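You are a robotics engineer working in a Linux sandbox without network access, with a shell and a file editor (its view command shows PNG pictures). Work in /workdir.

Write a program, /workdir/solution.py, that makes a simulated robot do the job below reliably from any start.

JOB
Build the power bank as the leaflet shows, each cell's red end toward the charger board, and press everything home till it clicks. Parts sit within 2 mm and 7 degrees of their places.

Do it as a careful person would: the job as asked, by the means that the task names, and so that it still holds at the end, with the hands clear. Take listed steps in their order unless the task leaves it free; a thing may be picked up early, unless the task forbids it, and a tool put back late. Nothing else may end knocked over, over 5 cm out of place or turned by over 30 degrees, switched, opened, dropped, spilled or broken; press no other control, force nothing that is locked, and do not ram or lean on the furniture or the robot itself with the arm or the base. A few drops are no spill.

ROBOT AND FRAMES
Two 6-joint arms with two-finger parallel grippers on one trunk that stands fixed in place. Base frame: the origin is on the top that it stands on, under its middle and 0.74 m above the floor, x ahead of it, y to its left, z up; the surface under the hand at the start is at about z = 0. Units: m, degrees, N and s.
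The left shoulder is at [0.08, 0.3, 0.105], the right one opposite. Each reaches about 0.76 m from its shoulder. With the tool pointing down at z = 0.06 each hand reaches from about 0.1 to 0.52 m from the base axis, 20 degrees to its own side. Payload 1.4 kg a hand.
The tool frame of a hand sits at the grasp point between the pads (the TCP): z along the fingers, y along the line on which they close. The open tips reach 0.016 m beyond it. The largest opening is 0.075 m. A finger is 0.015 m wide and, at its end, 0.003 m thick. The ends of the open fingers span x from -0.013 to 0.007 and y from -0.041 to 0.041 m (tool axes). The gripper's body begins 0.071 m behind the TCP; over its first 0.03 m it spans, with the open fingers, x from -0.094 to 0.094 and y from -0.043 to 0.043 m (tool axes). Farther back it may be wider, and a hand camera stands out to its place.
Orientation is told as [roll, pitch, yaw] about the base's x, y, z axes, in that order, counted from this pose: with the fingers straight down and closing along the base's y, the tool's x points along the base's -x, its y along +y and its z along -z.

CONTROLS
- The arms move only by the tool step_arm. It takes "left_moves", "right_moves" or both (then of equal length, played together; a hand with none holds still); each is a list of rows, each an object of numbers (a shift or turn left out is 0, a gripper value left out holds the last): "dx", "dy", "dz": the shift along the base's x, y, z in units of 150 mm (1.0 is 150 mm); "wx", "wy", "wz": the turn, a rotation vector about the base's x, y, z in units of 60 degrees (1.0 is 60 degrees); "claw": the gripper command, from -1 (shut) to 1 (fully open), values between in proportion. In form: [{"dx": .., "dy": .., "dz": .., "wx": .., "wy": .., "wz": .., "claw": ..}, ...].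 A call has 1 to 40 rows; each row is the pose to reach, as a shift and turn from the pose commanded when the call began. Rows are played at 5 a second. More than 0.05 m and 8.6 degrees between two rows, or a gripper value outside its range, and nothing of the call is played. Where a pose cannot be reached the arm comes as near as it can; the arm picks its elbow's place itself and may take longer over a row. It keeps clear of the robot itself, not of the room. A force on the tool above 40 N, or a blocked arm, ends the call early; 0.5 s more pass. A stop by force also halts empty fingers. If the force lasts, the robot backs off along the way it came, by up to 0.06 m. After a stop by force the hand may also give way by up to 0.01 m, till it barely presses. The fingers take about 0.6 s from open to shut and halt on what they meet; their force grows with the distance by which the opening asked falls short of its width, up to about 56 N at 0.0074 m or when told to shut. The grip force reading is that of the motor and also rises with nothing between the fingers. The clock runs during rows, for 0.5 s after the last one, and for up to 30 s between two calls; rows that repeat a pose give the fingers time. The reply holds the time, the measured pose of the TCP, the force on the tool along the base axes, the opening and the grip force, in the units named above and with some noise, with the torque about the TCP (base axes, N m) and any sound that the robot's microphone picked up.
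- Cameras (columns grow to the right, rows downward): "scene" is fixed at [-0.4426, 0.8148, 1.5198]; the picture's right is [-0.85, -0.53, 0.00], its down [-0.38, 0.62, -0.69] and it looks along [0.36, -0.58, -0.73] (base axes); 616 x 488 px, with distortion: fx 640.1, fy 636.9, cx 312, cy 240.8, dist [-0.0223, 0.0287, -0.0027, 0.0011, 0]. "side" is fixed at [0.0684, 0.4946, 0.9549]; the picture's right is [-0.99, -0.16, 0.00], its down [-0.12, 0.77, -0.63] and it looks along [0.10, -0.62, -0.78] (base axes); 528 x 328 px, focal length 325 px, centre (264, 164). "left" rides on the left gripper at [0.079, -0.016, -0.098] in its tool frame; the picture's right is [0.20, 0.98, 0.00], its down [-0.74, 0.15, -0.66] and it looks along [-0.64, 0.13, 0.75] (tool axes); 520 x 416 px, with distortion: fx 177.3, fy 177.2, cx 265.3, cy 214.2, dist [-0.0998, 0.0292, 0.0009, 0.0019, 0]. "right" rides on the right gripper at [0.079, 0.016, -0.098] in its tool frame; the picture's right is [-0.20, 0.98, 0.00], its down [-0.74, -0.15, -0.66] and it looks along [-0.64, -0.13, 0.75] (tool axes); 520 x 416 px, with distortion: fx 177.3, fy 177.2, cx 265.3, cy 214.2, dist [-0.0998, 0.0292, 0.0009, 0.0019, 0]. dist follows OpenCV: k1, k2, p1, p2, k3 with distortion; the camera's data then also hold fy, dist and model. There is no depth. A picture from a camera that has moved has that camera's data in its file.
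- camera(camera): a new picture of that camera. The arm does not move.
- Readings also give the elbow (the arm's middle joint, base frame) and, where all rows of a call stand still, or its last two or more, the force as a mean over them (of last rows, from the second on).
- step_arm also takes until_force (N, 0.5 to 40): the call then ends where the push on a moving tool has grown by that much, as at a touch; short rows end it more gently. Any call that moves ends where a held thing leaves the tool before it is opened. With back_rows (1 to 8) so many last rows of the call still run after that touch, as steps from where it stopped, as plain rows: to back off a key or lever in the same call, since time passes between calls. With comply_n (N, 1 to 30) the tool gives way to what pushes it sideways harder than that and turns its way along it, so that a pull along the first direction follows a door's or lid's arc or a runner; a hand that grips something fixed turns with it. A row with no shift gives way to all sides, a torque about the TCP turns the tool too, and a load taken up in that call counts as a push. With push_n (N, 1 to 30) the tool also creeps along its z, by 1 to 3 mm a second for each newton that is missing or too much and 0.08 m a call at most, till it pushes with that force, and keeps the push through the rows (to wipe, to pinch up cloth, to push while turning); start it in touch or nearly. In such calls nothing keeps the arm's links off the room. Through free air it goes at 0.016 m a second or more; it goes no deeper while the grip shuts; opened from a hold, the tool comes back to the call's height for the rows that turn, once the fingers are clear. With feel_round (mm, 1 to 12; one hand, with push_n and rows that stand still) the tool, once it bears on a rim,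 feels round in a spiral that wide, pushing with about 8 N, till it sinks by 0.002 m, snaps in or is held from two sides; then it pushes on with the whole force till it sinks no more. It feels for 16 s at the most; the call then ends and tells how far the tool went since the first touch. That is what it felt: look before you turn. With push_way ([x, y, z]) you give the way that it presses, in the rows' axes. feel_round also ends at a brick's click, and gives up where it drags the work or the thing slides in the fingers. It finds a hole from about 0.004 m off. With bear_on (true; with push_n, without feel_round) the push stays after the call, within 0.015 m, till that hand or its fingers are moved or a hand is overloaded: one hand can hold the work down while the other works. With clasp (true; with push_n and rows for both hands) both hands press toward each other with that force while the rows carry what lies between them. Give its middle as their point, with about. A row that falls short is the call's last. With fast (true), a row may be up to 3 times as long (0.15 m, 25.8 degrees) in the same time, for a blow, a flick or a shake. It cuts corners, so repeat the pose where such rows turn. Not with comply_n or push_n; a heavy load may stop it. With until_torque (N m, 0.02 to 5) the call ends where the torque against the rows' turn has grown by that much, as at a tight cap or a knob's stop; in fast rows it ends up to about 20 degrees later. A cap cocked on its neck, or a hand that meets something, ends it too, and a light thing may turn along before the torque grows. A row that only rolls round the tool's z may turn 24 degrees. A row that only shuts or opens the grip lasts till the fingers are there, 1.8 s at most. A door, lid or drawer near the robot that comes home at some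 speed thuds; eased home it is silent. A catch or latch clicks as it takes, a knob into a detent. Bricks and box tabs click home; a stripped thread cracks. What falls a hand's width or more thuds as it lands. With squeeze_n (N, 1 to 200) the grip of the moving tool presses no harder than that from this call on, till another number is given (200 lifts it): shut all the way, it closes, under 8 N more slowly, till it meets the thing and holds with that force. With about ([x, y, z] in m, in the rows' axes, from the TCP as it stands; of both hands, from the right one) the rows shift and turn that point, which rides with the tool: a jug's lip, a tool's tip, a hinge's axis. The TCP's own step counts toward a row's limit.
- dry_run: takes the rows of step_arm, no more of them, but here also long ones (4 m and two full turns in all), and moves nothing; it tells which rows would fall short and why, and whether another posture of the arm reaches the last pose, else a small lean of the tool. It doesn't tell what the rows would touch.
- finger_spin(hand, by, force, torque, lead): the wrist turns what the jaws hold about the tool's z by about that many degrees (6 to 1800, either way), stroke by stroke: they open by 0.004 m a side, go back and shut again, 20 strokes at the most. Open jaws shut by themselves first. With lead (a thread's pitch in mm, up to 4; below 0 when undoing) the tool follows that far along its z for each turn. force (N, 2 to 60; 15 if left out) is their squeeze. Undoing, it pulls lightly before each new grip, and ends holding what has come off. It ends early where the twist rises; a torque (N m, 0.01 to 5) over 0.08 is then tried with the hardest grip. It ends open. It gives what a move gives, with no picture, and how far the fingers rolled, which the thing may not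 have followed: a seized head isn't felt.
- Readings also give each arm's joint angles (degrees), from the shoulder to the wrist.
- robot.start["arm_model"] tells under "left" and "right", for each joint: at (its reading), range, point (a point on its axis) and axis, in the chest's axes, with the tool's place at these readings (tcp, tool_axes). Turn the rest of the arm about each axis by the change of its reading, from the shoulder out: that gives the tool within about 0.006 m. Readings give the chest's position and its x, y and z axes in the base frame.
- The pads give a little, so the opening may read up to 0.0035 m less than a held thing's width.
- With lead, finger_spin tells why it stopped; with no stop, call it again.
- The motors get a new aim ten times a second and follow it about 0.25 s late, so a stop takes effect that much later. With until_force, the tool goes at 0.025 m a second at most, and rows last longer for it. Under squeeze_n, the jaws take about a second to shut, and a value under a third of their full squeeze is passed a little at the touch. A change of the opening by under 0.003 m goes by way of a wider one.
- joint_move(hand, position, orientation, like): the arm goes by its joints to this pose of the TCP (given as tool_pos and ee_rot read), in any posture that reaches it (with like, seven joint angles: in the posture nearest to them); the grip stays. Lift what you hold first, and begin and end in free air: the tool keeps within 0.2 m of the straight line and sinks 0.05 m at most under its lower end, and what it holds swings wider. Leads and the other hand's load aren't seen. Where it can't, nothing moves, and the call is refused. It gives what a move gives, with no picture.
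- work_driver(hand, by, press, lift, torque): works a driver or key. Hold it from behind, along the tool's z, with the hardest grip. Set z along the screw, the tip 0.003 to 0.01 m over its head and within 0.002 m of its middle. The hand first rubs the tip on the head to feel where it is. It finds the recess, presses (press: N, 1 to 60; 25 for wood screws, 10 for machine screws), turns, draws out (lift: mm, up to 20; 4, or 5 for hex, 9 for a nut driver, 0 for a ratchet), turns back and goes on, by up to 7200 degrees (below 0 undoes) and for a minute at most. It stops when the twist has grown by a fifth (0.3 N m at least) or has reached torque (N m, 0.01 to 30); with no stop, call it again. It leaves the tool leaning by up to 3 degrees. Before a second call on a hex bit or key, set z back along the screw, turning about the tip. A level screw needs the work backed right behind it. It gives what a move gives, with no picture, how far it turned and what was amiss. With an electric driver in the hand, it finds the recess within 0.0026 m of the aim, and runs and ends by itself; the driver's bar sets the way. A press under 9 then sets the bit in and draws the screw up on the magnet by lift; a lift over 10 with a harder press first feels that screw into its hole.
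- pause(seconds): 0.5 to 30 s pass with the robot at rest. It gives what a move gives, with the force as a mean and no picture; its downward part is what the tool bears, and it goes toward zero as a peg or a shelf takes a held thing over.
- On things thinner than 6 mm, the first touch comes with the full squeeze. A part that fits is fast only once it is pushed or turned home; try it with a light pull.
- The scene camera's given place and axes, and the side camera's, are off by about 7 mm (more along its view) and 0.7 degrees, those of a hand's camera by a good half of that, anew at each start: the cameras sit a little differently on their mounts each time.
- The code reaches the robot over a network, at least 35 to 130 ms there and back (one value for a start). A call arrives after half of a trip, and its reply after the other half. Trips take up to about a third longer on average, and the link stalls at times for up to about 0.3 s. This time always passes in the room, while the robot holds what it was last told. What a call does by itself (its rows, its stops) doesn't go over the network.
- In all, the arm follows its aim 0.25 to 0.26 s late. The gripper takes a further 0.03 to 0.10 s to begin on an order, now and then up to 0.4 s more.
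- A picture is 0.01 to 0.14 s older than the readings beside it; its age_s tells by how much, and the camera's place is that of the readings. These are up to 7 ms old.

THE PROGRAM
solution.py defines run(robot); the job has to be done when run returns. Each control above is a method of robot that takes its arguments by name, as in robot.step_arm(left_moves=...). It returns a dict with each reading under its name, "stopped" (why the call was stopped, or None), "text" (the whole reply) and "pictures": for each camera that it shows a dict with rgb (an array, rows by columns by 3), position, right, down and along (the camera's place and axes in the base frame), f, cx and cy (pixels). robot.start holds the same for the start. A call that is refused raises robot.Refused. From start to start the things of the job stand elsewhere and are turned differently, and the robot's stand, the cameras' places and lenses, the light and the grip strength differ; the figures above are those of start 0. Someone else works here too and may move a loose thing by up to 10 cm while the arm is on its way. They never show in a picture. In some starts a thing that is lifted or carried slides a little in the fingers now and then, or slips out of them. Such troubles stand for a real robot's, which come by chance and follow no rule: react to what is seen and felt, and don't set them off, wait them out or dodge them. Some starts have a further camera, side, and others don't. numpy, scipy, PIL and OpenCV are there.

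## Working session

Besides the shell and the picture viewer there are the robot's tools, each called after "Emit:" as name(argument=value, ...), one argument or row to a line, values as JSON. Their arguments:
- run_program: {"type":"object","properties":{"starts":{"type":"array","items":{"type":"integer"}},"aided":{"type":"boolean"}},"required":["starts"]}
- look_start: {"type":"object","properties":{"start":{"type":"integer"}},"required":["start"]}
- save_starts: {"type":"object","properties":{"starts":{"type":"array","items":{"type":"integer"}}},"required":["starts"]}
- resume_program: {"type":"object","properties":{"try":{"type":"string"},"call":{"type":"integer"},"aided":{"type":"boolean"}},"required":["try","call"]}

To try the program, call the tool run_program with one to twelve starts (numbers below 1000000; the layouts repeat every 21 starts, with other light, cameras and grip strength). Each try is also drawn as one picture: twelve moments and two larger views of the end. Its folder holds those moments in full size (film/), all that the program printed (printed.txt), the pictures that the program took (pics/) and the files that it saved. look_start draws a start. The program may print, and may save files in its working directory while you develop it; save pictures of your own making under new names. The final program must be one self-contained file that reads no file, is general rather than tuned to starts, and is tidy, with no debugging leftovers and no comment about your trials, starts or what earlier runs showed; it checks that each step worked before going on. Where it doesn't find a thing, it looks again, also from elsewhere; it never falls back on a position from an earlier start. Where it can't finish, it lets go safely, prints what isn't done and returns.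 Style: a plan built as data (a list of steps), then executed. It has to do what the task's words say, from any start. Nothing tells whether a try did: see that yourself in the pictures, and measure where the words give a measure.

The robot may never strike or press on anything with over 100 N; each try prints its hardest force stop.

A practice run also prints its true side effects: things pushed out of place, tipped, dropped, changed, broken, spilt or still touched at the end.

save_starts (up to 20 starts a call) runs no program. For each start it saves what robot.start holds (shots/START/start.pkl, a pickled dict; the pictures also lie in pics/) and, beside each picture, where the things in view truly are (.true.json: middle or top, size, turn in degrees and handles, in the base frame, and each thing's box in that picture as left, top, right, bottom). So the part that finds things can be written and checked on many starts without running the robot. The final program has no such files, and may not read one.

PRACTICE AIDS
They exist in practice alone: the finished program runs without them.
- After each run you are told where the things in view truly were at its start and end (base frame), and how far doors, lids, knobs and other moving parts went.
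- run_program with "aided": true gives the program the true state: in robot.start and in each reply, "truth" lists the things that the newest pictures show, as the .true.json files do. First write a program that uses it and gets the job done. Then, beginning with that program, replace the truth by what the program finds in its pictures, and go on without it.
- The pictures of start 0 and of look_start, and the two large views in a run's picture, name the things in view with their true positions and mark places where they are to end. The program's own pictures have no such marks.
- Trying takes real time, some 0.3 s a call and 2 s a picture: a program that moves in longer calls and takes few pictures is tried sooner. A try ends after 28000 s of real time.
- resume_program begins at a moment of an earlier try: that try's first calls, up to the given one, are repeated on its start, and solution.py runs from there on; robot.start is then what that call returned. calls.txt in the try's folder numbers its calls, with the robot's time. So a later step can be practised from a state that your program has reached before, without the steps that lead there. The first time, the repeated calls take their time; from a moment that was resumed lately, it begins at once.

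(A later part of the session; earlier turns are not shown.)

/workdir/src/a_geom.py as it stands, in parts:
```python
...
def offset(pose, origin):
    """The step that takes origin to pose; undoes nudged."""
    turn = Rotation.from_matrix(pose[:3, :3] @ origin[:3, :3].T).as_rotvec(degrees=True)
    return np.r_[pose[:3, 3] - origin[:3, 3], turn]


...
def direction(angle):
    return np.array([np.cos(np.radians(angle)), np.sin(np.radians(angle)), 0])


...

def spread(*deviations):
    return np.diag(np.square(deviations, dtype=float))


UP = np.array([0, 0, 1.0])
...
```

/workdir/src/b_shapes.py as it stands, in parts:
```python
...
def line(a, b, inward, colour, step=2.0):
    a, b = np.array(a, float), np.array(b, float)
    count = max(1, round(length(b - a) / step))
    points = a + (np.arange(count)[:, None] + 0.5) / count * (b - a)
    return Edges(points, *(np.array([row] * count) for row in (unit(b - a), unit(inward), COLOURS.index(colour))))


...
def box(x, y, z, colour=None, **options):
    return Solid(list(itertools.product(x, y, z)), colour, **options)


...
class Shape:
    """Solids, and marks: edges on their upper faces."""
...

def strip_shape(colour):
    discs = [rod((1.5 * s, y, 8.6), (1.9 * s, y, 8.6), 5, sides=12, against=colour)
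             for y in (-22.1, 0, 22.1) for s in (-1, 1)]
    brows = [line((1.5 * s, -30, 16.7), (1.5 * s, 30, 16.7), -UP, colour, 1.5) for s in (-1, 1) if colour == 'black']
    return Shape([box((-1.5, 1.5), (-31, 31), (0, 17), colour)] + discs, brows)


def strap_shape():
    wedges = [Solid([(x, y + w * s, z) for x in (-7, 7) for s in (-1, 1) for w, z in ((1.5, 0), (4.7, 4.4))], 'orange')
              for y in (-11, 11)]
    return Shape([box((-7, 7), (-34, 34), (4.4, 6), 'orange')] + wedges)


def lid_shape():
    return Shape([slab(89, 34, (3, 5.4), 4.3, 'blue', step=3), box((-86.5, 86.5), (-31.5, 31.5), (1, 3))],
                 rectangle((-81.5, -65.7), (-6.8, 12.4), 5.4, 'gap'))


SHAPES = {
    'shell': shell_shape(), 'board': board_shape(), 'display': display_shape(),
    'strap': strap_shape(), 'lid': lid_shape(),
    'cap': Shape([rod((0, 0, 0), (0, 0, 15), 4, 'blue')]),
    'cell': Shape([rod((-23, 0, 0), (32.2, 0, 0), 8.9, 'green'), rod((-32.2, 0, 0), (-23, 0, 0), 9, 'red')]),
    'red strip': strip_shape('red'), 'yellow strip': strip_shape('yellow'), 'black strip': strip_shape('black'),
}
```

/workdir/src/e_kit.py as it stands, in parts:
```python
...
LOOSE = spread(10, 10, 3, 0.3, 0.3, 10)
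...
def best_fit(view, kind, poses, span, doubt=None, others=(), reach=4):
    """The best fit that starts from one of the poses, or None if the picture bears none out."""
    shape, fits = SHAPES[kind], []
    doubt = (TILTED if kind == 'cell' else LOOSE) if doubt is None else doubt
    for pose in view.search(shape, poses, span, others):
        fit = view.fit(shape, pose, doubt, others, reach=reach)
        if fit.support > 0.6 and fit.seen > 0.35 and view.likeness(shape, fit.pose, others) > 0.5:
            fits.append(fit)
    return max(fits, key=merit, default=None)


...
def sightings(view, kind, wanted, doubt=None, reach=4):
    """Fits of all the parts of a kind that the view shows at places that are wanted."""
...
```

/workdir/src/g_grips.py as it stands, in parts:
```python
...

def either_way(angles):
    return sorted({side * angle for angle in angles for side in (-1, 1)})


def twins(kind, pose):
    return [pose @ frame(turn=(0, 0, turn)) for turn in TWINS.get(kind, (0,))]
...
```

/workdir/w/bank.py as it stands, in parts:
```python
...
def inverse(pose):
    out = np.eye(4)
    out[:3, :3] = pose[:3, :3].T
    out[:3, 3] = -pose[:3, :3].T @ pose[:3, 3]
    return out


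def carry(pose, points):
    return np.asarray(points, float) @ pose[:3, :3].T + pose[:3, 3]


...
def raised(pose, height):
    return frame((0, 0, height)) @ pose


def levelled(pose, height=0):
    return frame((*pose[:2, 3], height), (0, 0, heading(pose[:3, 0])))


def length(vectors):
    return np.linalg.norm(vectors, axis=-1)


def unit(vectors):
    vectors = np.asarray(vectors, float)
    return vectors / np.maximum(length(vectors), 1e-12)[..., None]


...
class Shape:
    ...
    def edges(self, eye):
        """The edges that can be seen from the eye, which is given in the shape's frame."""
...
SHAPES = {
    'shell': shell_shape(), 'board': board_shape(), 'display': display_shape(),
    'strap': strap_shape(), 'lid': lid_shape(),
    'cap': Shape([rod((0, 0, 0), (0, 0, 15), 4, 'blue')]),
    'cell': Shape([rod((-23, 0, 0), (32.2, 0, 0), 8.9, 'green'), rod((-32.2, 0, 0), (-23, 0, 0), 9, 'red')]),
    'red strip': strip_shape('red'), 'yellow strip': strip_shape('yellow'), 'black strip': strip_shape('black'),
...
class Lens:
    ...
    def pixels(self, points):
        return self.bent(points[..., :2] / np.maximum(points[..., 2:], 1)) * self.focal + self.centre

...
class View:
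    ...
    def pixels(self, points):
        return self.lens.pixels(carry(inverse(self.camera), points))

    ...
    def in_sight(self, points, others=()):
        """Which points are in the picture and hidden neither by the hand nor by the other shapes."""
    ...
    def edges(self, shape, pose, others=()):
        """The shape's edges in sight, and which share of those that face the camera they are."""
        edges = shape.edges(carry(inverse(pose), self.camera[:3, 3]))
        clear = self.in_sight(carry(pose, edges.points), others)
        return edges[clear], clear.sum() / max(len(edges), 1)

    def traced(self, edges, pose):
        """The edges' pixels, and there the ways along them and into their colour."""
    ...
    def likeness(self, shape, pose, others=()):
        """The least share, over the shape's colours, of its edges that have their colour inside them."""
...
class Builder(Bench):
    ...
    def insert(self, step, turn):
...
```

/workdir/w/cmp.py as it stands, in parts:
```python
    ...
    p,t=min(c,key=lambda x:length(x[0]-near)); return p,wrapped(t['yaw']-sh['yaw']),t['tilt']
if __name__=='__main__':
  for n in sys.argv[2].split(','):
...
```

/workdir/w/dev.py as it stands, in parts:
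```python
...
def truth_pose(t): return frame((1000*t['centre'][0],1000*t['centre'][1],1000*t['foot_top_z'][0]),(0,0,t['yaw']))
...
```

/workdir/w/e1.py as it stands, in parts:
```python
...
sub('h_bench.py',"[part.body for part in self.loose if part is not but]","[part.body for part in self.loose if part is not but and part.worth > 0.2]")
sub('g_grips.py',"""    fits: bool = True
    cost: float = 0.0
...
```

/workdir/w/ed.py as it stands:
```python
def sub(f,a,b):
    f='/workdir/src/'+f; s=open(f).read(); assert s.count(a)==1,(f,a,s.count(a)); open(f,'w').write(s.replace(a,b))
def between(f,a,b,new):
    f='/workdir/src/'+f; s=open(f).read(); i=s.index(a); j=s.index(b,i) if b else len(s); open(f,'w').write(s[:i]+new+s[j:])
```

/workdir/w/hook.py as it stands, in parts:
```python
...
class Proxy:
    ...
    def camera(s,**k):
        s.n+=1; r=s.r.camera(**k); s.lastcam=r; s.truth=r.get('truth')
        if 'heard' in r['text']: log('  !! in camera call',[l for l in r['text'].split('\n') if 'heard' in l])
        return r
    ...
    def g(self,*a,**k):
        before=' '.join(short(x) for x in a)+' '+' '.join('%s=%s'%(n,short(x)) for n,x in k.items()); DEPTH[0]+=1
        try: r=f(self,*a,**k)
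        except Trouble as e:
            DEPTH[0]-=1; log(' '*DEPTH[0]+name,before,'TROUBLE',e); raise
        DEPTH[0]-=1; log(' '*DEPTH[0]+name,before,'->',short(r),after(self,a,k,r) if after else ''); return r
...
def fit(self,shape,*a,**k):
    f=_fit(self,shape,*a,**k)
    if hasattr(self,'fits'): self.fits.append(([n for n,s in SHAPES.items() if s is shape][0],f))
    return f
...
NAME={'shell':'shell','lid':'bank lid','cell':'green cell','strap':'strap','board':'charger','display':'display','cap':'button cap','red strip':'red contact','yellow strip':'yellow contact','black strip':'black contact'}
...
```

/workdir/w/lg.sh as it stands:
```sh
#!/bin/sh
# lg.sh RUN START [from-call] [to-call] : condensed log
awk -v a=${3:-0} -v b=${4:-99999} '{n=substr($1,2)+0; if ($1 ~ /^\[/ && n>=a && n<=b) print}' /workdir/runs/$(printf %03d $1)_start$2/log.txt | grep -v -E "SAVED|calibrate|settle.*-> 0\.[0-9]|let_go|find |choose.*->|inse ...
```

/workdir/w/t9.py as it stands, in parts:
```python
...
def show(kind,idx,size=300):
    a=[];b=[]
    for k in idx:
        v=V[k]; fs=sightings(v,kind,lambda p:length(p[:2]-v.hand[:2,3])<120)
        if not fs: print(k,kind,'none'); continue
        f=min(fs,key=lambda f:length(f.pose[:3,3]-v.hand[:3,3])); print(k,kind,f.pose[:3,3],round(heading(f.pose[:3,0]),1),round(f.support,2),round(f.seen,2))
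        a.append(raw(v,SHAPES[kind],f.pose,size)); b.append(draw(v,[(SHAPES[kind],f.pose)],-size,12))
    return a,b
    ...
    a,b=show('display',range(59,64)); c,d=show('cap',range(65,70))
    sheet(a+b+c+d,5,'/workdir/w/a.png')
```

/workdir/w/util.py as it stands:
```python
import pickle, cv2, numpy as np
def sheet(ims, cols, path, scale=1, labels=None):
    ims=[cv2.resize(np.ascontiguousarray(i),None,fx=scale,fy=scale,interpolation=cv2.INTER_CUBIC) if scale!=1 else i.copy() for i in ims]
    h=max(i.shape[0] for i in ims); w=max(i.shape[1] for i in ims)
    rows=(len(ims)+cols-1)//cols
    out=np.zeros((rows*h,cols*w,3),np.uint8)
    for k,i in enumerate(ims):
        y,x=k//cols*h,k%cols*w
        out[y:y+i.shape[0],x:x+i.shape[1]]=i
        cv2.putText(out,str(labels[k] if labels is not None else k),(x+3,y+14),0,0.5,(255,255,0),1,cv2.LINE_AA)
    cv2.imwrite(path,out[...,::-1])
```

```bash
cd /workdir; cat > w/show.py <<'EOF'
from dev import *
import glob
def load(run,n):
    r,s=str(run).split('_') if '_' in str(run) else (run,'*')
    d=glob.glob('/workdir/runs/%03d_start%s'%(int(r),s))[0]; v=pickle.load(open(f'{d}/v{n}.pkl','rb')); v.rgb=v.rgb.astype(np.float32); return v
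def crop(v,box,size,items=(),gam=.7):
    im=(255*(np.clip(v.rgb,0,255)/255)**gam).astype(np.uint8); x0,y0,x1,y1=box; sc=size/(x1-x0)
    o=cv2.resize(im[y0:y1,x0:x1],None,fx=sc,fy=sc,interpolation=cv2.INTER_CUBIC)
    for shape,pose in items:
        e=v.edges(shape,pose)[0]
        if len(e):
            for p in v.traced(e,pose)[0]: cv2.circle(o,(int(((p[0]-x0+.5)*sc-.5)*16),int(((p[1]-y0+.5)*sc-.5)*16)),12,(255,0,255),-1,cv2.LINE_AA,4)
    return o
def around_point(v,p,half=60):
    u=np.clip(v.pixels(np.array(p,float)),(half,half*3//4),(520-half,416-half*3//4)).astype(int); return (u[0]-half,u[1]-half*3//4,u[0]+half,u[1]+half*3//4)
if __name__=='__main__':
    # show.py run_start n1,n2 [x0,y0,x1,y1 | @x,y,z,half] [raw|both]
    run=sys.argv[1]; ns=sys.argv[2].split(','); spec=sys.argv[3] if len(sys.argv)>3 else '110,40,410,260'; ims=[];lab=[]
    both=len(sys.argv)>4 and sys.argv[4]=='both'; raw=len(sys.argv)>4 and sys.argv[4]=='raw'
    for n in ns:
        v=load(run,n); last={}
        if spec[0]=='@': q=list(map(float,spec[1:].split(','))); box=around_point(v,q[:3],int(q[3]))
        else: box=tuple(map(int,spec.split(',')))
        for k,f in v.fits:
            if k not in last or f.support>=last[k].support-.1: last[k]=f
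        size=600 if len(ns)*(1+both)<=4 else 420
        if both or raw: ims.append(crop(v,box,size)); lab.append(n)
        if not raw: ims.append(crop(v,box,size,[(SHAPES[k],f.pose) for k,f in last.items() if f.support>.3])); lab.append(n)
    sheet(ims,min(len(ims),2 if size==600 else 3),'/workdir/w/a.png',labels=lab)
EOF
python w/show.py 34_13 69,72,75 @214,-76,18,50 both; python - <<'EOF'
import sys; sys.path.insert(0,'/workdir/w')
from show import *
for n in (69,72,75):
    v=load('34_13',n)
    print(n,[(k,round(f.support,2),round(f.seen,2),round(v.likeness(SHAPES[k],f.pose),2),f.pose[:3,3].round(1)) for k,f in v.fits if k=='board'])
EOF
```

```text
69 [('board', np.float64(0.81), np.float64(1.0), np.float64(0.86), array([214. , -75.8,  15.5])), ('board', np.float64(0.81), np.float64(1.0), np.float64(0.86), array([214. , -75.8,  15.5])), ('board', np.float64(0.81), np.float64(1.0), np.float64(0.86), array([214. , -75.8,  15.5]))]
72 [('board', np.float64(0.62), np.float64(1.0), np.float64(0.39), array([216.1, -77.6,  15.6])), ('board', np.float64(0.62), np.float64(1.0), np.float64(0.39), array([216.1, -77.6,  15.6])), ('board', np.float64(0.62), np.float64(1.0), np.float64(0.39), array([216.1, -77.6,  15.6]))]
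75 [('board', np.float64(0.49), np.float64(0.48), np.float64(0.97), array([213.3, -76.1,  16. ])), ('board', np.float64(0.48), np.float64(0.48), np.float64(0.97), array([213. , -76.2,  16.4])), ('board', np.float64(0.49), np.float64(0.48), np.float64(0.97), array([213.3, -76.1,  16. ]))]
```

View /workdir/w/a.png

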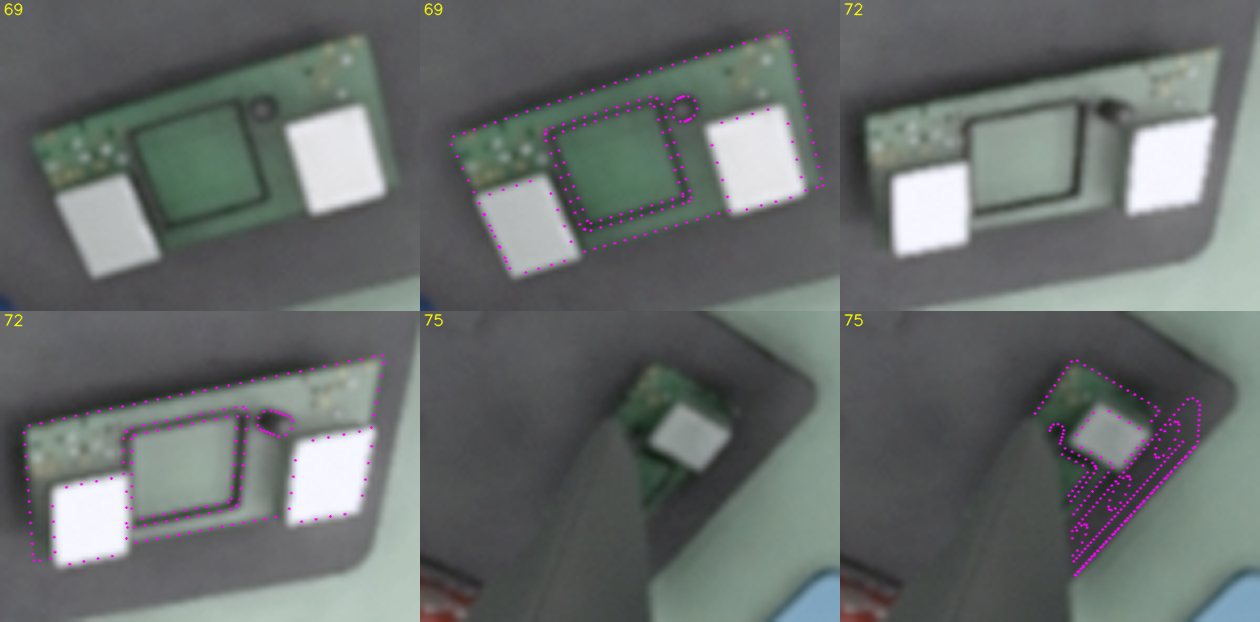

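```bash
cd /workdir; sh w/lg.sh 34 13 316 345 | head -14; sh w/lg.sh 34 17 334 365 | head -14;  sh w/lg.sh 34 10 249 274; sh w/lg.sh 34 5 209 325 | grep -v -E 'settle|held'; python - <<'EOF'
import sys; sys.path.insert(0,'/workdir/w')
from show import *
ims=[];lab=[]
for run,p,ns in (('34_13',(393,-111,13),(319,322,325,328)),('34_17',(441,-149,13),(337,340,343,346)),('34_3',(478,-86,13),(272,278,288,291))):
    for n in ns:
        try: v=load(run,n)
        except Exception: continue
        ims.append(crop(v,around_point(v,p,56),320,gam=.55)); lab.append(f'{run} {n}')
sheet(ims,4,'/workdir/w/a.png',labels=lab)
EOF
```

```text
316 inspect yellow strip v316 s0.61 EST (14.8,0.2,10.8) y-0 t5 TRUE (14.0,0.0,12.0) y0 t0 foot4
316 STATE yellow strip
319 sight_loose v319 None 
322 sight_loose v322 None 
322 locate None 
334 sight_loose v334 None 
337 sight_loose v337 None 
337 locate None 
334 inspect yellow strip v334 s0.56 EST (14.9,-0.4,12.8) y1 t6 TRUE (13.2,-0.1,12.0) y1 t0 foot4
334 STATE yellow strip
337 sight_loose v337 Fit(P(438.1,-151.8,10.1 h175.9 t0.0) s0.67 v0.69) 
340 sight_loose v340 None 
343 sight_loose v343 None 
343 locate None 
346 sight_loose v346 None 
349 sight_loose v349 None 
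349 locate None 
355 sight_loose v355 None 
358 sight_loose v358 None 
358 locate None 
249 inspect yellow strip v249 s0.63 EST (14.7,0.5,13.9) y1 t7 TRUE (14.1,-0.3,12.0) y0 t0 foot4
249 STATE yellow strip
252 sight_loose v252 None 
255 sight_loose v255 None 
255 locate None 
258 sight_loose v258 None 
261 sight_loose v261 None 
261 locate None 
264 sight_loose v264 None 
267 sight_loose v267 None 
267 locate None 
270 sight_loose v270 None 
273 sight_loose v273 None 
273 locate None 
273 choose black strip@P(393.6,-407.2,5.5 h-90.8 t0.1) black strip TROUBLE the black strip cannot be reached
273 approach black strip TROUBLE the black strip cannot be reached
273 STEP FAILED black strip the black strip cannot be reached
274 STATE black strip
209 inspect display v209 s0.84 EST (-72.8,2.1,19.3) y1 t5 TRUE (-73.1,2.7,17.0) y2 t0 foot10
209 STATE display
212 sight_loose v212 Fit(P(370.7,-99.5,6.3 h-168.3 t0.1) s0.86 v1.00) 
215 sight_loose v215 None 
218 sight_loose v218 None 
218 locate None 
230 sight_loose v230 Fit(P(370.7,-99.5,6.4 h-168.3 t0.1) s0.88 v1.00) 
233 sight_loose v233 None 
236 sight_loose v236 None 
236 locate None 
248 sight_loose v248 Fit(P(371.2,-99.5,5.9 h-168.3 t0.1) s0.86 v1.00) 
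251 sight_loose v251 Fit(P(370.9,-101.2,6.2 h-168.2 t0.2) s0.62 v1.00) 
251 locate Fit(P(371.0,-100.4,5.9 h-168.3 t0.0) s0.00 v0.00) 
251 approach red strip Pick(P(-0.0,-12.0,14.5 h90.0 t0.0) y270 w3 o15 c1.1) P(0.0,0.0,0.0 h180.0 t0.0)) 
255 close_in Fit(P(370.8,-99.5,5.9 h-168.3 t0.1) s0.58 v1.00)
257 grip 4.30 15 4.6
258 grip 0 15 3.3
269 lower -> False 
290 lower -> True 
291 grip 7.00 6.1
293 inspect red strip v293 s0.48 EST (-54.9,-0.5,12.2) y-0 t1 TRUE (-56.0,-0.0,12.0) y0 t5 foot3
297 push 8 err [ 2.07 1.1 -0.63] F [ 0.3 -0.1 4.4]
298 push 12 err [ 2.16 1.59 -1.03] F [-0.2 0.9 8.7]
300 press red strip (0 12 17) -> False 
301 inspect red strip v301 s0.77 EST (-55.4,-1.1,11.5) y-0 t4 TRUE (-56.0,-0.0,12.0) y-1 t0 foot4
301 STATE red strip
304 sight_loose v304 Fit(P(415.7,-89.9,5.9 h-168.4 t0.1) s0.91 v1.00) 
307 sight_loose v307 Fit(P(416.3,-92.3,6.5 h-168.3 t0.1) s0.60 v1.00) 
307 locate Fit(P(415.9,-91.1,5.7 h-168.3 t0.0) s0.00 v0.00) 
307 choose yellow strip@P(415.9,-91.1,5.7 h-168.3 t0.0) yellow strip TROUBLE the yellow strip cannot be reached
307 approach yellow strip TROUBLE the yellow strip cannot be reached
307 STEP FAILED yellow strip the yellow strip cannot be reached
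308 STATE yellow strip
319 sight_loose v319 None 
322 sight_loose v322 None 
322 locate None 
322 choose black strip@P(415.3,-99.1,1.9 h-168.5 t0.0) black strip TROUBLE the black strip cannot be reached
322 approach black strip TROUBLE the black strip cannot be reached
322 STEP FAILED black strip the black strip cannot be reached
323 STATE black strip
```

View /workdir/w/a.png

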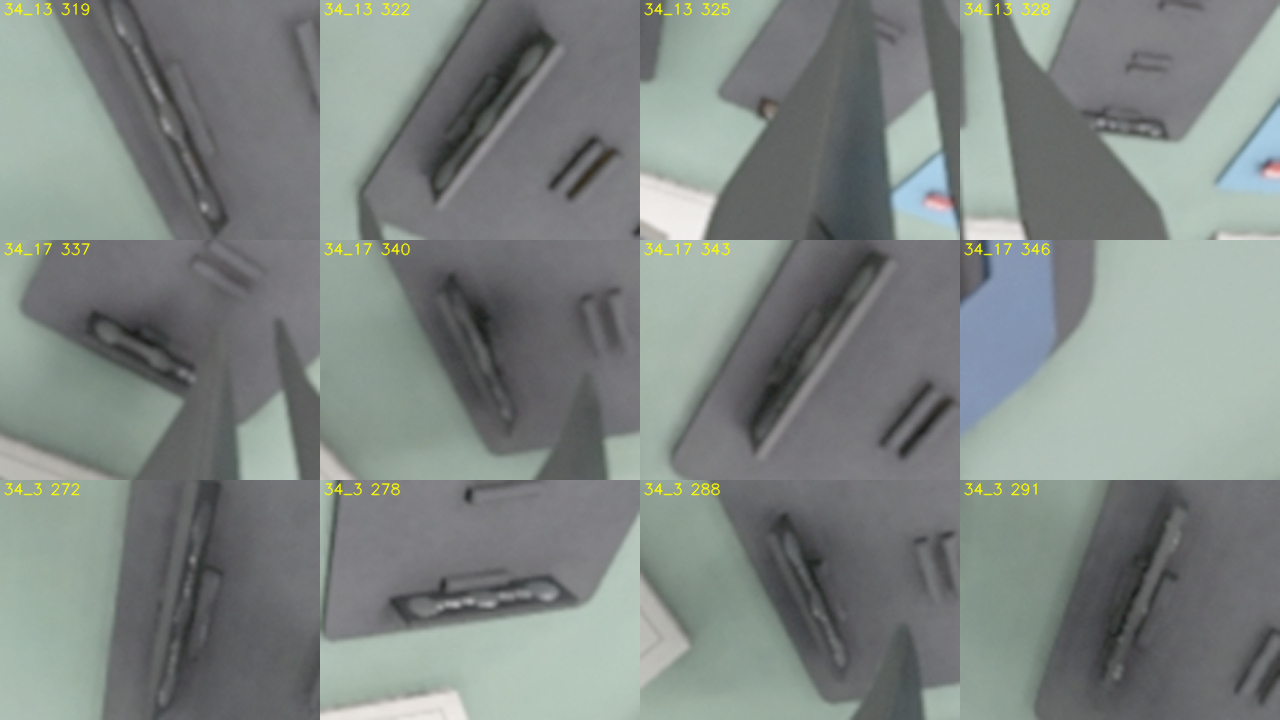

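```bash
cd /workdir; python - <<'EOF'
import sys; sys.path.insert(0,'/workdir/w')
from show import *
ims=[];lab=[]
for run,p,ns in (('34_5',(371,-100,13),(212,215,218,251)),('34_5',(416,-91,13),(304,307))):
    for n in ns:
        v=load(run,n)
        ims.append(crop(v,around_point(v,p,50),420,gam=.6)); lab.append(f'{run} {n}')
        print(n,[(k,round(f.support,2),round(f.seen,2),round(v.likeness(SHAPES[k],f.pose),2)) for k,f in v.fits[:3]])
sheet(ims,3,'/workdir/w/a.png',labels=lab)
EOF
cat w/dev.py w/lay.py
```

```text
212 [('red strip', np.float64(0.86), np.float64(1.0), np.float64(0.97)), ('red strip', np.float64(0.85), np.float64(1.0), np.float64(0.96)), ('red strip', np.float64(0.85), np.float64(1.0), np.float64(0.97))]
215 [('red strip', np.float64(0.57), np.float64(1.0), np.float64(0.72)), ('red strip', np.float64(0.58), np.float64(1.0), np.float64(0.73)), ('red strip', np.float64(0.56), np.float64(1.0), np.float64(0.72))]
218 [('red strip', np.float64(0.54), np.float64(1.0), np.float64(0.57)), ('red strip', np.float64(0.54), np.float64(1.0), np.float64(0.57)), ('red strip', np.float64(0.55), np.float64(1.0), np.float64(0.57))]
251 [('red strip', np.float64(0.62), np.float64(1.0), np.float64(0.78)), ('red strip', np.float64(0.62), np.float64(1.0), np.float64(0.79)), ('red strip', np.float64(0.62), np.float64(1.0), np.float64(0.78))]
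304 [('yellow strip', np.float64(0.91), np.float64(1.0), np.float64(0.97)), ('yellow strip', np.float64(0.91), np.float64(1.0), np.float64(0.97)), ('yellow strip', np.float64(0.9), np.float64(1.0), np.float64(0.97))]
307 [('yellow strip', np.float64(0.6), np.float64(1.0), np.float64(0.65)), ('yellow strip', np.float64(0.6), np.float64(1.0), np.float64(0.65)), ('yellow strip', np.float64(0.6), np.float64(1.0), np.float64(0.65))]
import sys; sys.path.insert(0,'/workdir/w')
import pickle, time
from bank import *
from util import sheet
np.set_printoptions(precision=2,suppress=True,linewidth=170)
def camT(p): return from_axes(1000*np.array(p['position']),p['right'],p['down'],p['along'])
class FakeRobot:
    def __init__(s,start): s.start=start
def old_views(run):
    D=pickle.load(open(f'/workdir/runs/{run}/log.pkl','rb')); arm=Arm(FakeRobot(D['start']))
    given=inverse(arm.reading@TIP)@camT(D['start']['pictures']['right']); V=[]
    for l in D['log']:
        if l['name']=='side': continue
        arm.read(l['r']); p=l['pic']; hand=camT(p)@inverse(given); q=arm.told.solve(hand,arm.joints)
        v=View(p['rgb'].astype(np.float32),Lens(p),q,hand,given,arm.opening); v.name=l['name']; v.truth=l['truth']; V.append(v)
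    return arm,given,V
def draw(v,items,sc=3,pad=15,others=(),whole=False,gam=0.7):
    uv=[];
    for shape,pose in items:
        e=shape if isinstance(shape,Edges) else v.edges(shape,pose,[o for o in others if o[1] is not pose])[0]
        if len(e): uv.append(v.traced(e,pose)[0])
    im=(255*(np.clip(v.rgb,0,255)/255)**gam).astype(np.uint8)
    if not uv: return im
    q=np.vstack(uv); x0,y0=np.maximum(q.min(0)-pad,0).astype(int); x1,y1=(q.max(0)+pad).astype(int)
    if whole: x0,y0,x1,y1=0,0,520,340
    if sc<0: sc=-sc/max(min(x1,520)-x0,min(y1,416)-y0)
    o=cv2.resize(im[y0:y1,x0:x1],None,fx=sc,fy=sc,interpolation=cv2.INTER_CUBIC)
    for p in q: cv2.circle(o,(int(((p[0]-x0+.5)*sc-.5)*16),int(((p[1]-y0+.5)*sc-.5)*16)),14,(255,0,255),-1,cv2.LINE_AA,4)
    return o
def prep(run,fing):
    arm,given,V=old_views(run); g=np.mean([v.rgb[375:410,260:330].mean((0,1)) for v in V[8:14]],0); g=(g.mean()/g).astype(np.float32)
    for v in V: v.rgb=v.rgb*g
    m=find_mount([V[k] for k in fing],given)
    for v in V: v.mount=m
    return arm,m,V
def truth_pose(t): return frame((1000*t['centre'][0],1000*t['centre'][1],1000*t['foot_top_z'][0]),(0,0,t['yaw']))
def find_shell(v):
    S=SHAPES['shell']; best=None
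    for c,l,w,a in v.patches('white',15):
        if 120<l<250 and 50<w<125:
            poses=[frame((c[0],c[1],z),(0,0,a+d)) for d in (-8,-4,0,4,8) for z in (-8,0,8)]
            for p in v.search(S,poses,20):
                f=v.fit(S,p,spread(20,20,10,4,4,8),reach=7); f=v.fit(S,p,spread(20,20,10,4,4,8),start=f.pose,reach=3)
                if best is None or f.support*f.seen**.3>best.support*best.seen**.3: best=f
    if best is None: return None
    P=np.array([(x,y,3.9) for x in (-47,23.2) for y in (-22,0,22)]); a=[v.tint_at(carry(best.pose,P*s),'red').mean() for s in ((1,1,1),(-1,-1,1))]
    if a[1]>a[0]: best.pose=best.pose@frame(turn=(0,0,180))
    best.tell=abs(a[1]-a[0]); return best
from dev import *
import json,glob
def layout(n):
    T={}
    for m in (n,n+21):
      for f in glob.glob(f'/workdir/shots/{m}/pics/*.true.json'):
        for t in json.load(open(f))['things']: T[(t['name'],round(t['centre'][0],2),round(t['centre'][1],2))]=t
      if T: break
    return list(T.values())
if __name__=='__main__':
  for n in range(21):
    s=pickle.load(open(f'shots/{n}/start.pkl','rb')); T=layout(n)
    def f(key): return ' '.join('(%d,%d,%d%s)'%(1000*t['centre'][0],1000*t['centre'][1],t['yaw'],'' if key in('shell','lid','charger') else ' z%d'%(1000*t['foot_top_z'][0])) for t in T if key in t['name'])
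    far=max([t for t in T if 'green cell' in t['name']],key=lambda t:np.hypot(t['centre'][0]-.06,t['centre'][1]+.3))
    print(n,len(T),'L',np.round(s['left_tool_pos'],2),'sh',f('shell'),'lid',f('bank lid'),'bd',f('charger'),'blk',f('black contact'),'cap',f('button cap'),'dis',f('display'),'str',f('strap'),'far',np.round(far['centre'][:2],2))
```

View /workdir/w/a.png

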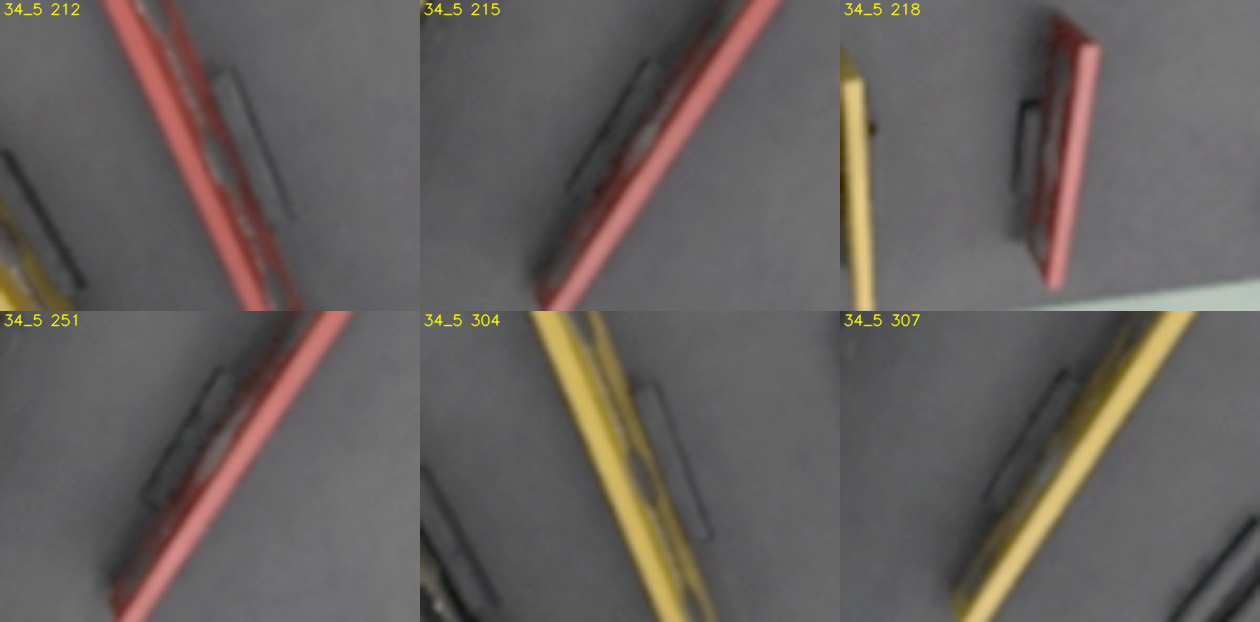

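```bash
cd /workdir; cat > w/data.py <<'EOF'
from show import *
from hook import NAME
def views_of(d):
    for f in sorted(glob.glob(d+'/v*.pkl'),key=lambda f:int(f.split('/v')[-1][:-4])):
        v=pickle.load(open(f,'rb')); v.rgb=v.rgb.astype(np.float32); v.dir=d; yield v
def tpose(kind,t):
    P=truth_pose(t)
    if kind=='cell': P[2,3]=1000*t['centre'][2]
    return P
def bench_of(d,tag=0):
    return pickle.load(open(d+'/state_%s.pkl'%tag,'rb'))
def to_vision(d):
    b,n=bench_of(d)
    for v in views_of(d):
        sh=[t for t in (v.truth or []) if 'bank shell' in t['name']]
        if sh and v.n<=n: T=truth_pose(sh[0])
        if v.n>n: break
    return raised(levelled(b.shell)@inverse(T),.7),b
def true_parts(v,M,kind): return [M@tpose(kind,t) for t in (v.truth or []) if NAME[kind] in t['name'] and (t['tilt']<10 or kind=='cell')]
EOF
cat > w/t23.py <<'EOF'
from data import *
out=[];ims=[];lab=[]
for d in sorted(glob.glob('/workdir/runs/034_*')):
    M,b=to_vision(d); best=[]
    for v in views_of(d):
        for P in true_parts(v,M,'black strip'):
            mid=carry(P,(0,0,8)); ray=mid-v.camera[:3,3]; seen=v.in_sight(carry(P,[(0,y,z) for y in (-30,-15,0,15,30) for z in (2,15)])).mean()
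            side=abs(unit(ray)@P[:3,0])
            if seen>.9 and side>.35:
                out.append((v,P)); best.append((side/length(ray),v,P,side,length(ray)))
    best.sort(key=lambda x:-x[0]); print(d,len(best))
    for _,v,P,side,dist in (best[0],best[2]):
        ims.append(crop(v,around_point(v,carry(P,(0,0,8)),44),320,gam=.6)); lab.append('%s %d %.2f %d'%(d[-2:],v.n,side,dist))
pickle.dump(out,open('/tmp/black.pkl','wb')); sheet(ims,4,'/workdir/w/a.png',labels=lab)
EOF
cd w; python t23.py
```

```text
/workdir/runs/034_start10 21
/workdir/runs/034_start13 61
/workdir/runs/034_start15 10
/workdir/runs/034_start17 31
/workdir/runs/034_start3 21
/workdir/runs/034_start5 15
```

View /workdir/w/a.png

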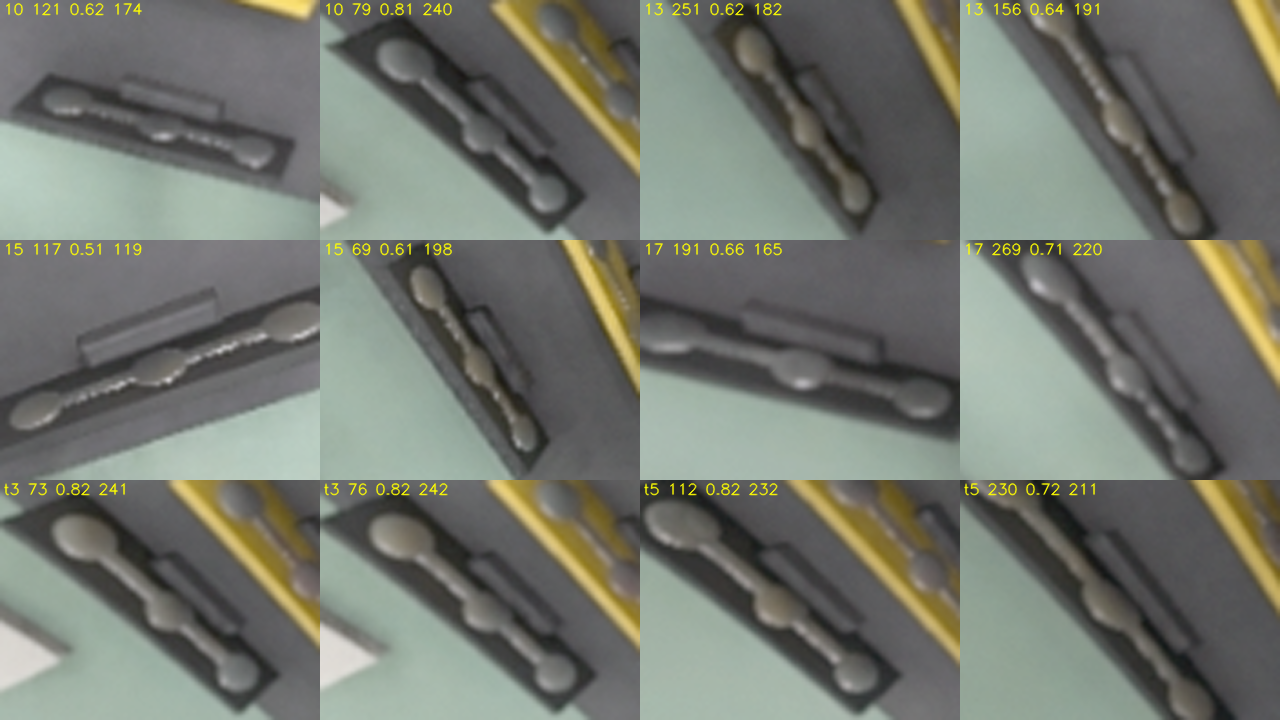

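```bash
cd /workdir; cat > w/e2.py <<'EOF'
from ed import *
between('b_shapes.py','def strip_shape','def strap_shape','''def strip_shape(colour):
    brows = [line((1.5 * s, -30, 16.8), (1.5 * s, 30, 16.8), UP, colour, 3) for s in (-1, 1) if colour != 'black']
    return Shape([box((-1.5, 1.5), (-31, 31), (0, 17), colour)], brows)


def black_faces():
    """The black strip's dark faces with their light contacts; the rest of it is as grey as its tray."""
    marks = []
    for x, s in itertools.product((-1.5, 1.5), (-1, 1)):
        marks += [line((x, s, 16.8), (x, 30 * s, 16.8), -UP, 'black', 3), line((x, 13 * s, 0.3), (x, 30 * s, 0.3), UP, 'black', 3),
                  line((x, 30.8 * s, 2), (x, 30.8 * s, 15), (0, -s, 0), 'black', 2.5)]
        marks += [line((x, 6 * s, 8.7 + 1.6 * up), (x, 16 * s, 8.7 + 1.6 * up), up * UP, 'black', 2.5) for up in (-1, 1)]
        for y, angles in ((0, (45, 75)), (22.1, (0, 30, 60, 90, 120, 140))):
            for angle in either_way(angles):
                out = np.roll(direction(angle), 1) * (1, s, 1)
                point, along = np.array((1.2 * x, y * s, 8.7)) + 5 * out, np.cross(out, (1, 0, 0))
                marks.append(line(point - along, point + along, out, 'black'))
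    return Shape([box((-1.5, 1.5), (-31, 31), (0, 17))], marks)


''')
sub('b_shapes.py',"""'black strip': strip_shape('black'),
}
""","""'black strip': strip_shape('black'),
}
LOOKS = {**SHAPES, 'black strip': black_faces()}
""")
s='''def either_way(angles):
    return sorted({side * angle for angle in angles for side in (-1, 1)})


'''
sub('g_grips.py',s,'')
sub('a_geom.py','def spread(',s+'def spread(')
sub('e_kit.py',"shape, fits = SHAPES[kind], []","shape, fits = LOOKS[kind], []")
EOF
cd w; python e2.py; cd ..; sh w/mk.sh; sed -i 's/\[n for n,s in SHAPES.items() if s is shape\]\[0\]/[n for n,s in [*SHAPES.items(),*LOOKS.items()] if s is shape][0]/' w/hook.py; cat > w/t24.py <<'EOF'
from data import *
D=pickle.load(open('/tmp/black.pkl','rb')); R=[]; ims=[];lab=[]
for v,P in D:
    ray=carry(P,(0,0,8))-v.camera[:3,3]; side=abs(unit(ray)@P[:3,0])
    f=v.fit(LOOKS['black strip'],P,LOOSE,reach=4); 
    S=sightings(v,'black strip',lambda s:s[0]<540 and -700<s[1]<40)
    hit=[g for g in S if length((g.pose-P)[:2,3])<14]; ghost=[g.support for g in S if length((g.pose-P)[:2,3])>=14]
    e=offset(inverse(P)@f.pose,np.eye(4))
    R.append((side,length(ray),f.support,v.likeness(LOOKS['black strip'],f.pose),len(hit),max(ghost,default=0),*e[:3],e[5]))
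    if side>.55 and length(ray)<200 and len(ims)<8 and len(R)%3==0: ims.append(crop(v,around_point(v,carry(P,(0,0,8)),50),320,[(LOOKS['black strip'],f.pose)],gam=.6)); lab.append('%.2f'%f.support)
R=np.array(R)
for a,b in ((.35,.5),(.5,.6),(.6,.75),(.75,1)):
    for c,d in ((0,200),(200,280),(280,600)):
        r=R[(R[:,0]>=a)&(R[:,0]<b)&(R[:,1]>=c)&(R[:,1]<d)]
        if len(r): print(a,c,len(r),'sup',np.percentile(r[:,2],(10,50)),'like',np.percentile(r[:,3],(10,50)),'hit %.2f'%r[:,4].mean(),'err',r[:,6:].mean(0),r[:,6:].std(0))
print('ghosts',np.sort(R[R[:,5]>0,5]))
sheet(ims,4,'/workdir/w/a.png',labels=lab)
EOF
cd w; time python t24.py
```

```text
0.35 0 26 sup [0.69 0.78] like [0.99 1.  ] hit 0.73 err [-0.84  1.03  0.66  0.04] [0.77 1.21 0.75 0.17]
0.35 200 7 sup [0.78 0.8 ] like [0.99 1.  ] hit 0.86 err [-0.04  3.09 -0.38  0.46] [0.69 1.28 0.69 0.24]
0.35 280 7 sup [0.61 0.72] like [0.94 0.99] hit 0.71 err [-0.33  1.41  0.98  0.44] [0.99 1.52 1.05 0.32]
0.5 0 9 sup [0.78 0.81] like [1. 1.] hit 1.00 err [ 0.38  0.09  1.99 -0.13] [1.28 1.25 0.34 0.32]
0.5 200 7 sup [0.74 0.78] like [0.99 1.  ] hit 0.86 err [-0.5   1.19  1.28 -0.14] [0.74 0.67 0.55 0.35]
0.5 280 13 sup [0.73 0.81] like [0.96 0.99] hit 0.85 err [1.76 1.04 0.07 0.11] [0.95 0.68 0.53 0.25]
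0.6 0 26 sup [0.78 0.82] like [1. 1.] hit 1.00 err [ 0.07 -0.5   1.82 -0.32] [1.14 1.05 0.44 0.25]
0.6 200 18 sup [0.75 0.8 ] like [0.99 1.  ] hit 0.94 err [ 0.17  0.76  1.55 -0.14] [1.48 0.83 0.46 0.28]
0.6 280 23 sup [0.75 0.78] like [0.92 0.99] hit 0.74 err [1.65 1.52 0.79 0.18] [1.06 1.03 0.67 0.32]
0.75 200 6 sup [0.73 0.76] like [1. 1.] hit 1.00 err [-1.22  0.1   2.59 -0.5 ] [1.74 1.09 0.27 0.54]
0.75 280 16 sup [0.82 0.92] like [0.91 0.99] hit 0.75 err [1.12 0.84 0.68 0.07] [2.24 1.2  1.02 0.43]
ghosts [0.6  0.62]
real	0m24.918s
user	0m24.747s
sys	0m0.416s
```

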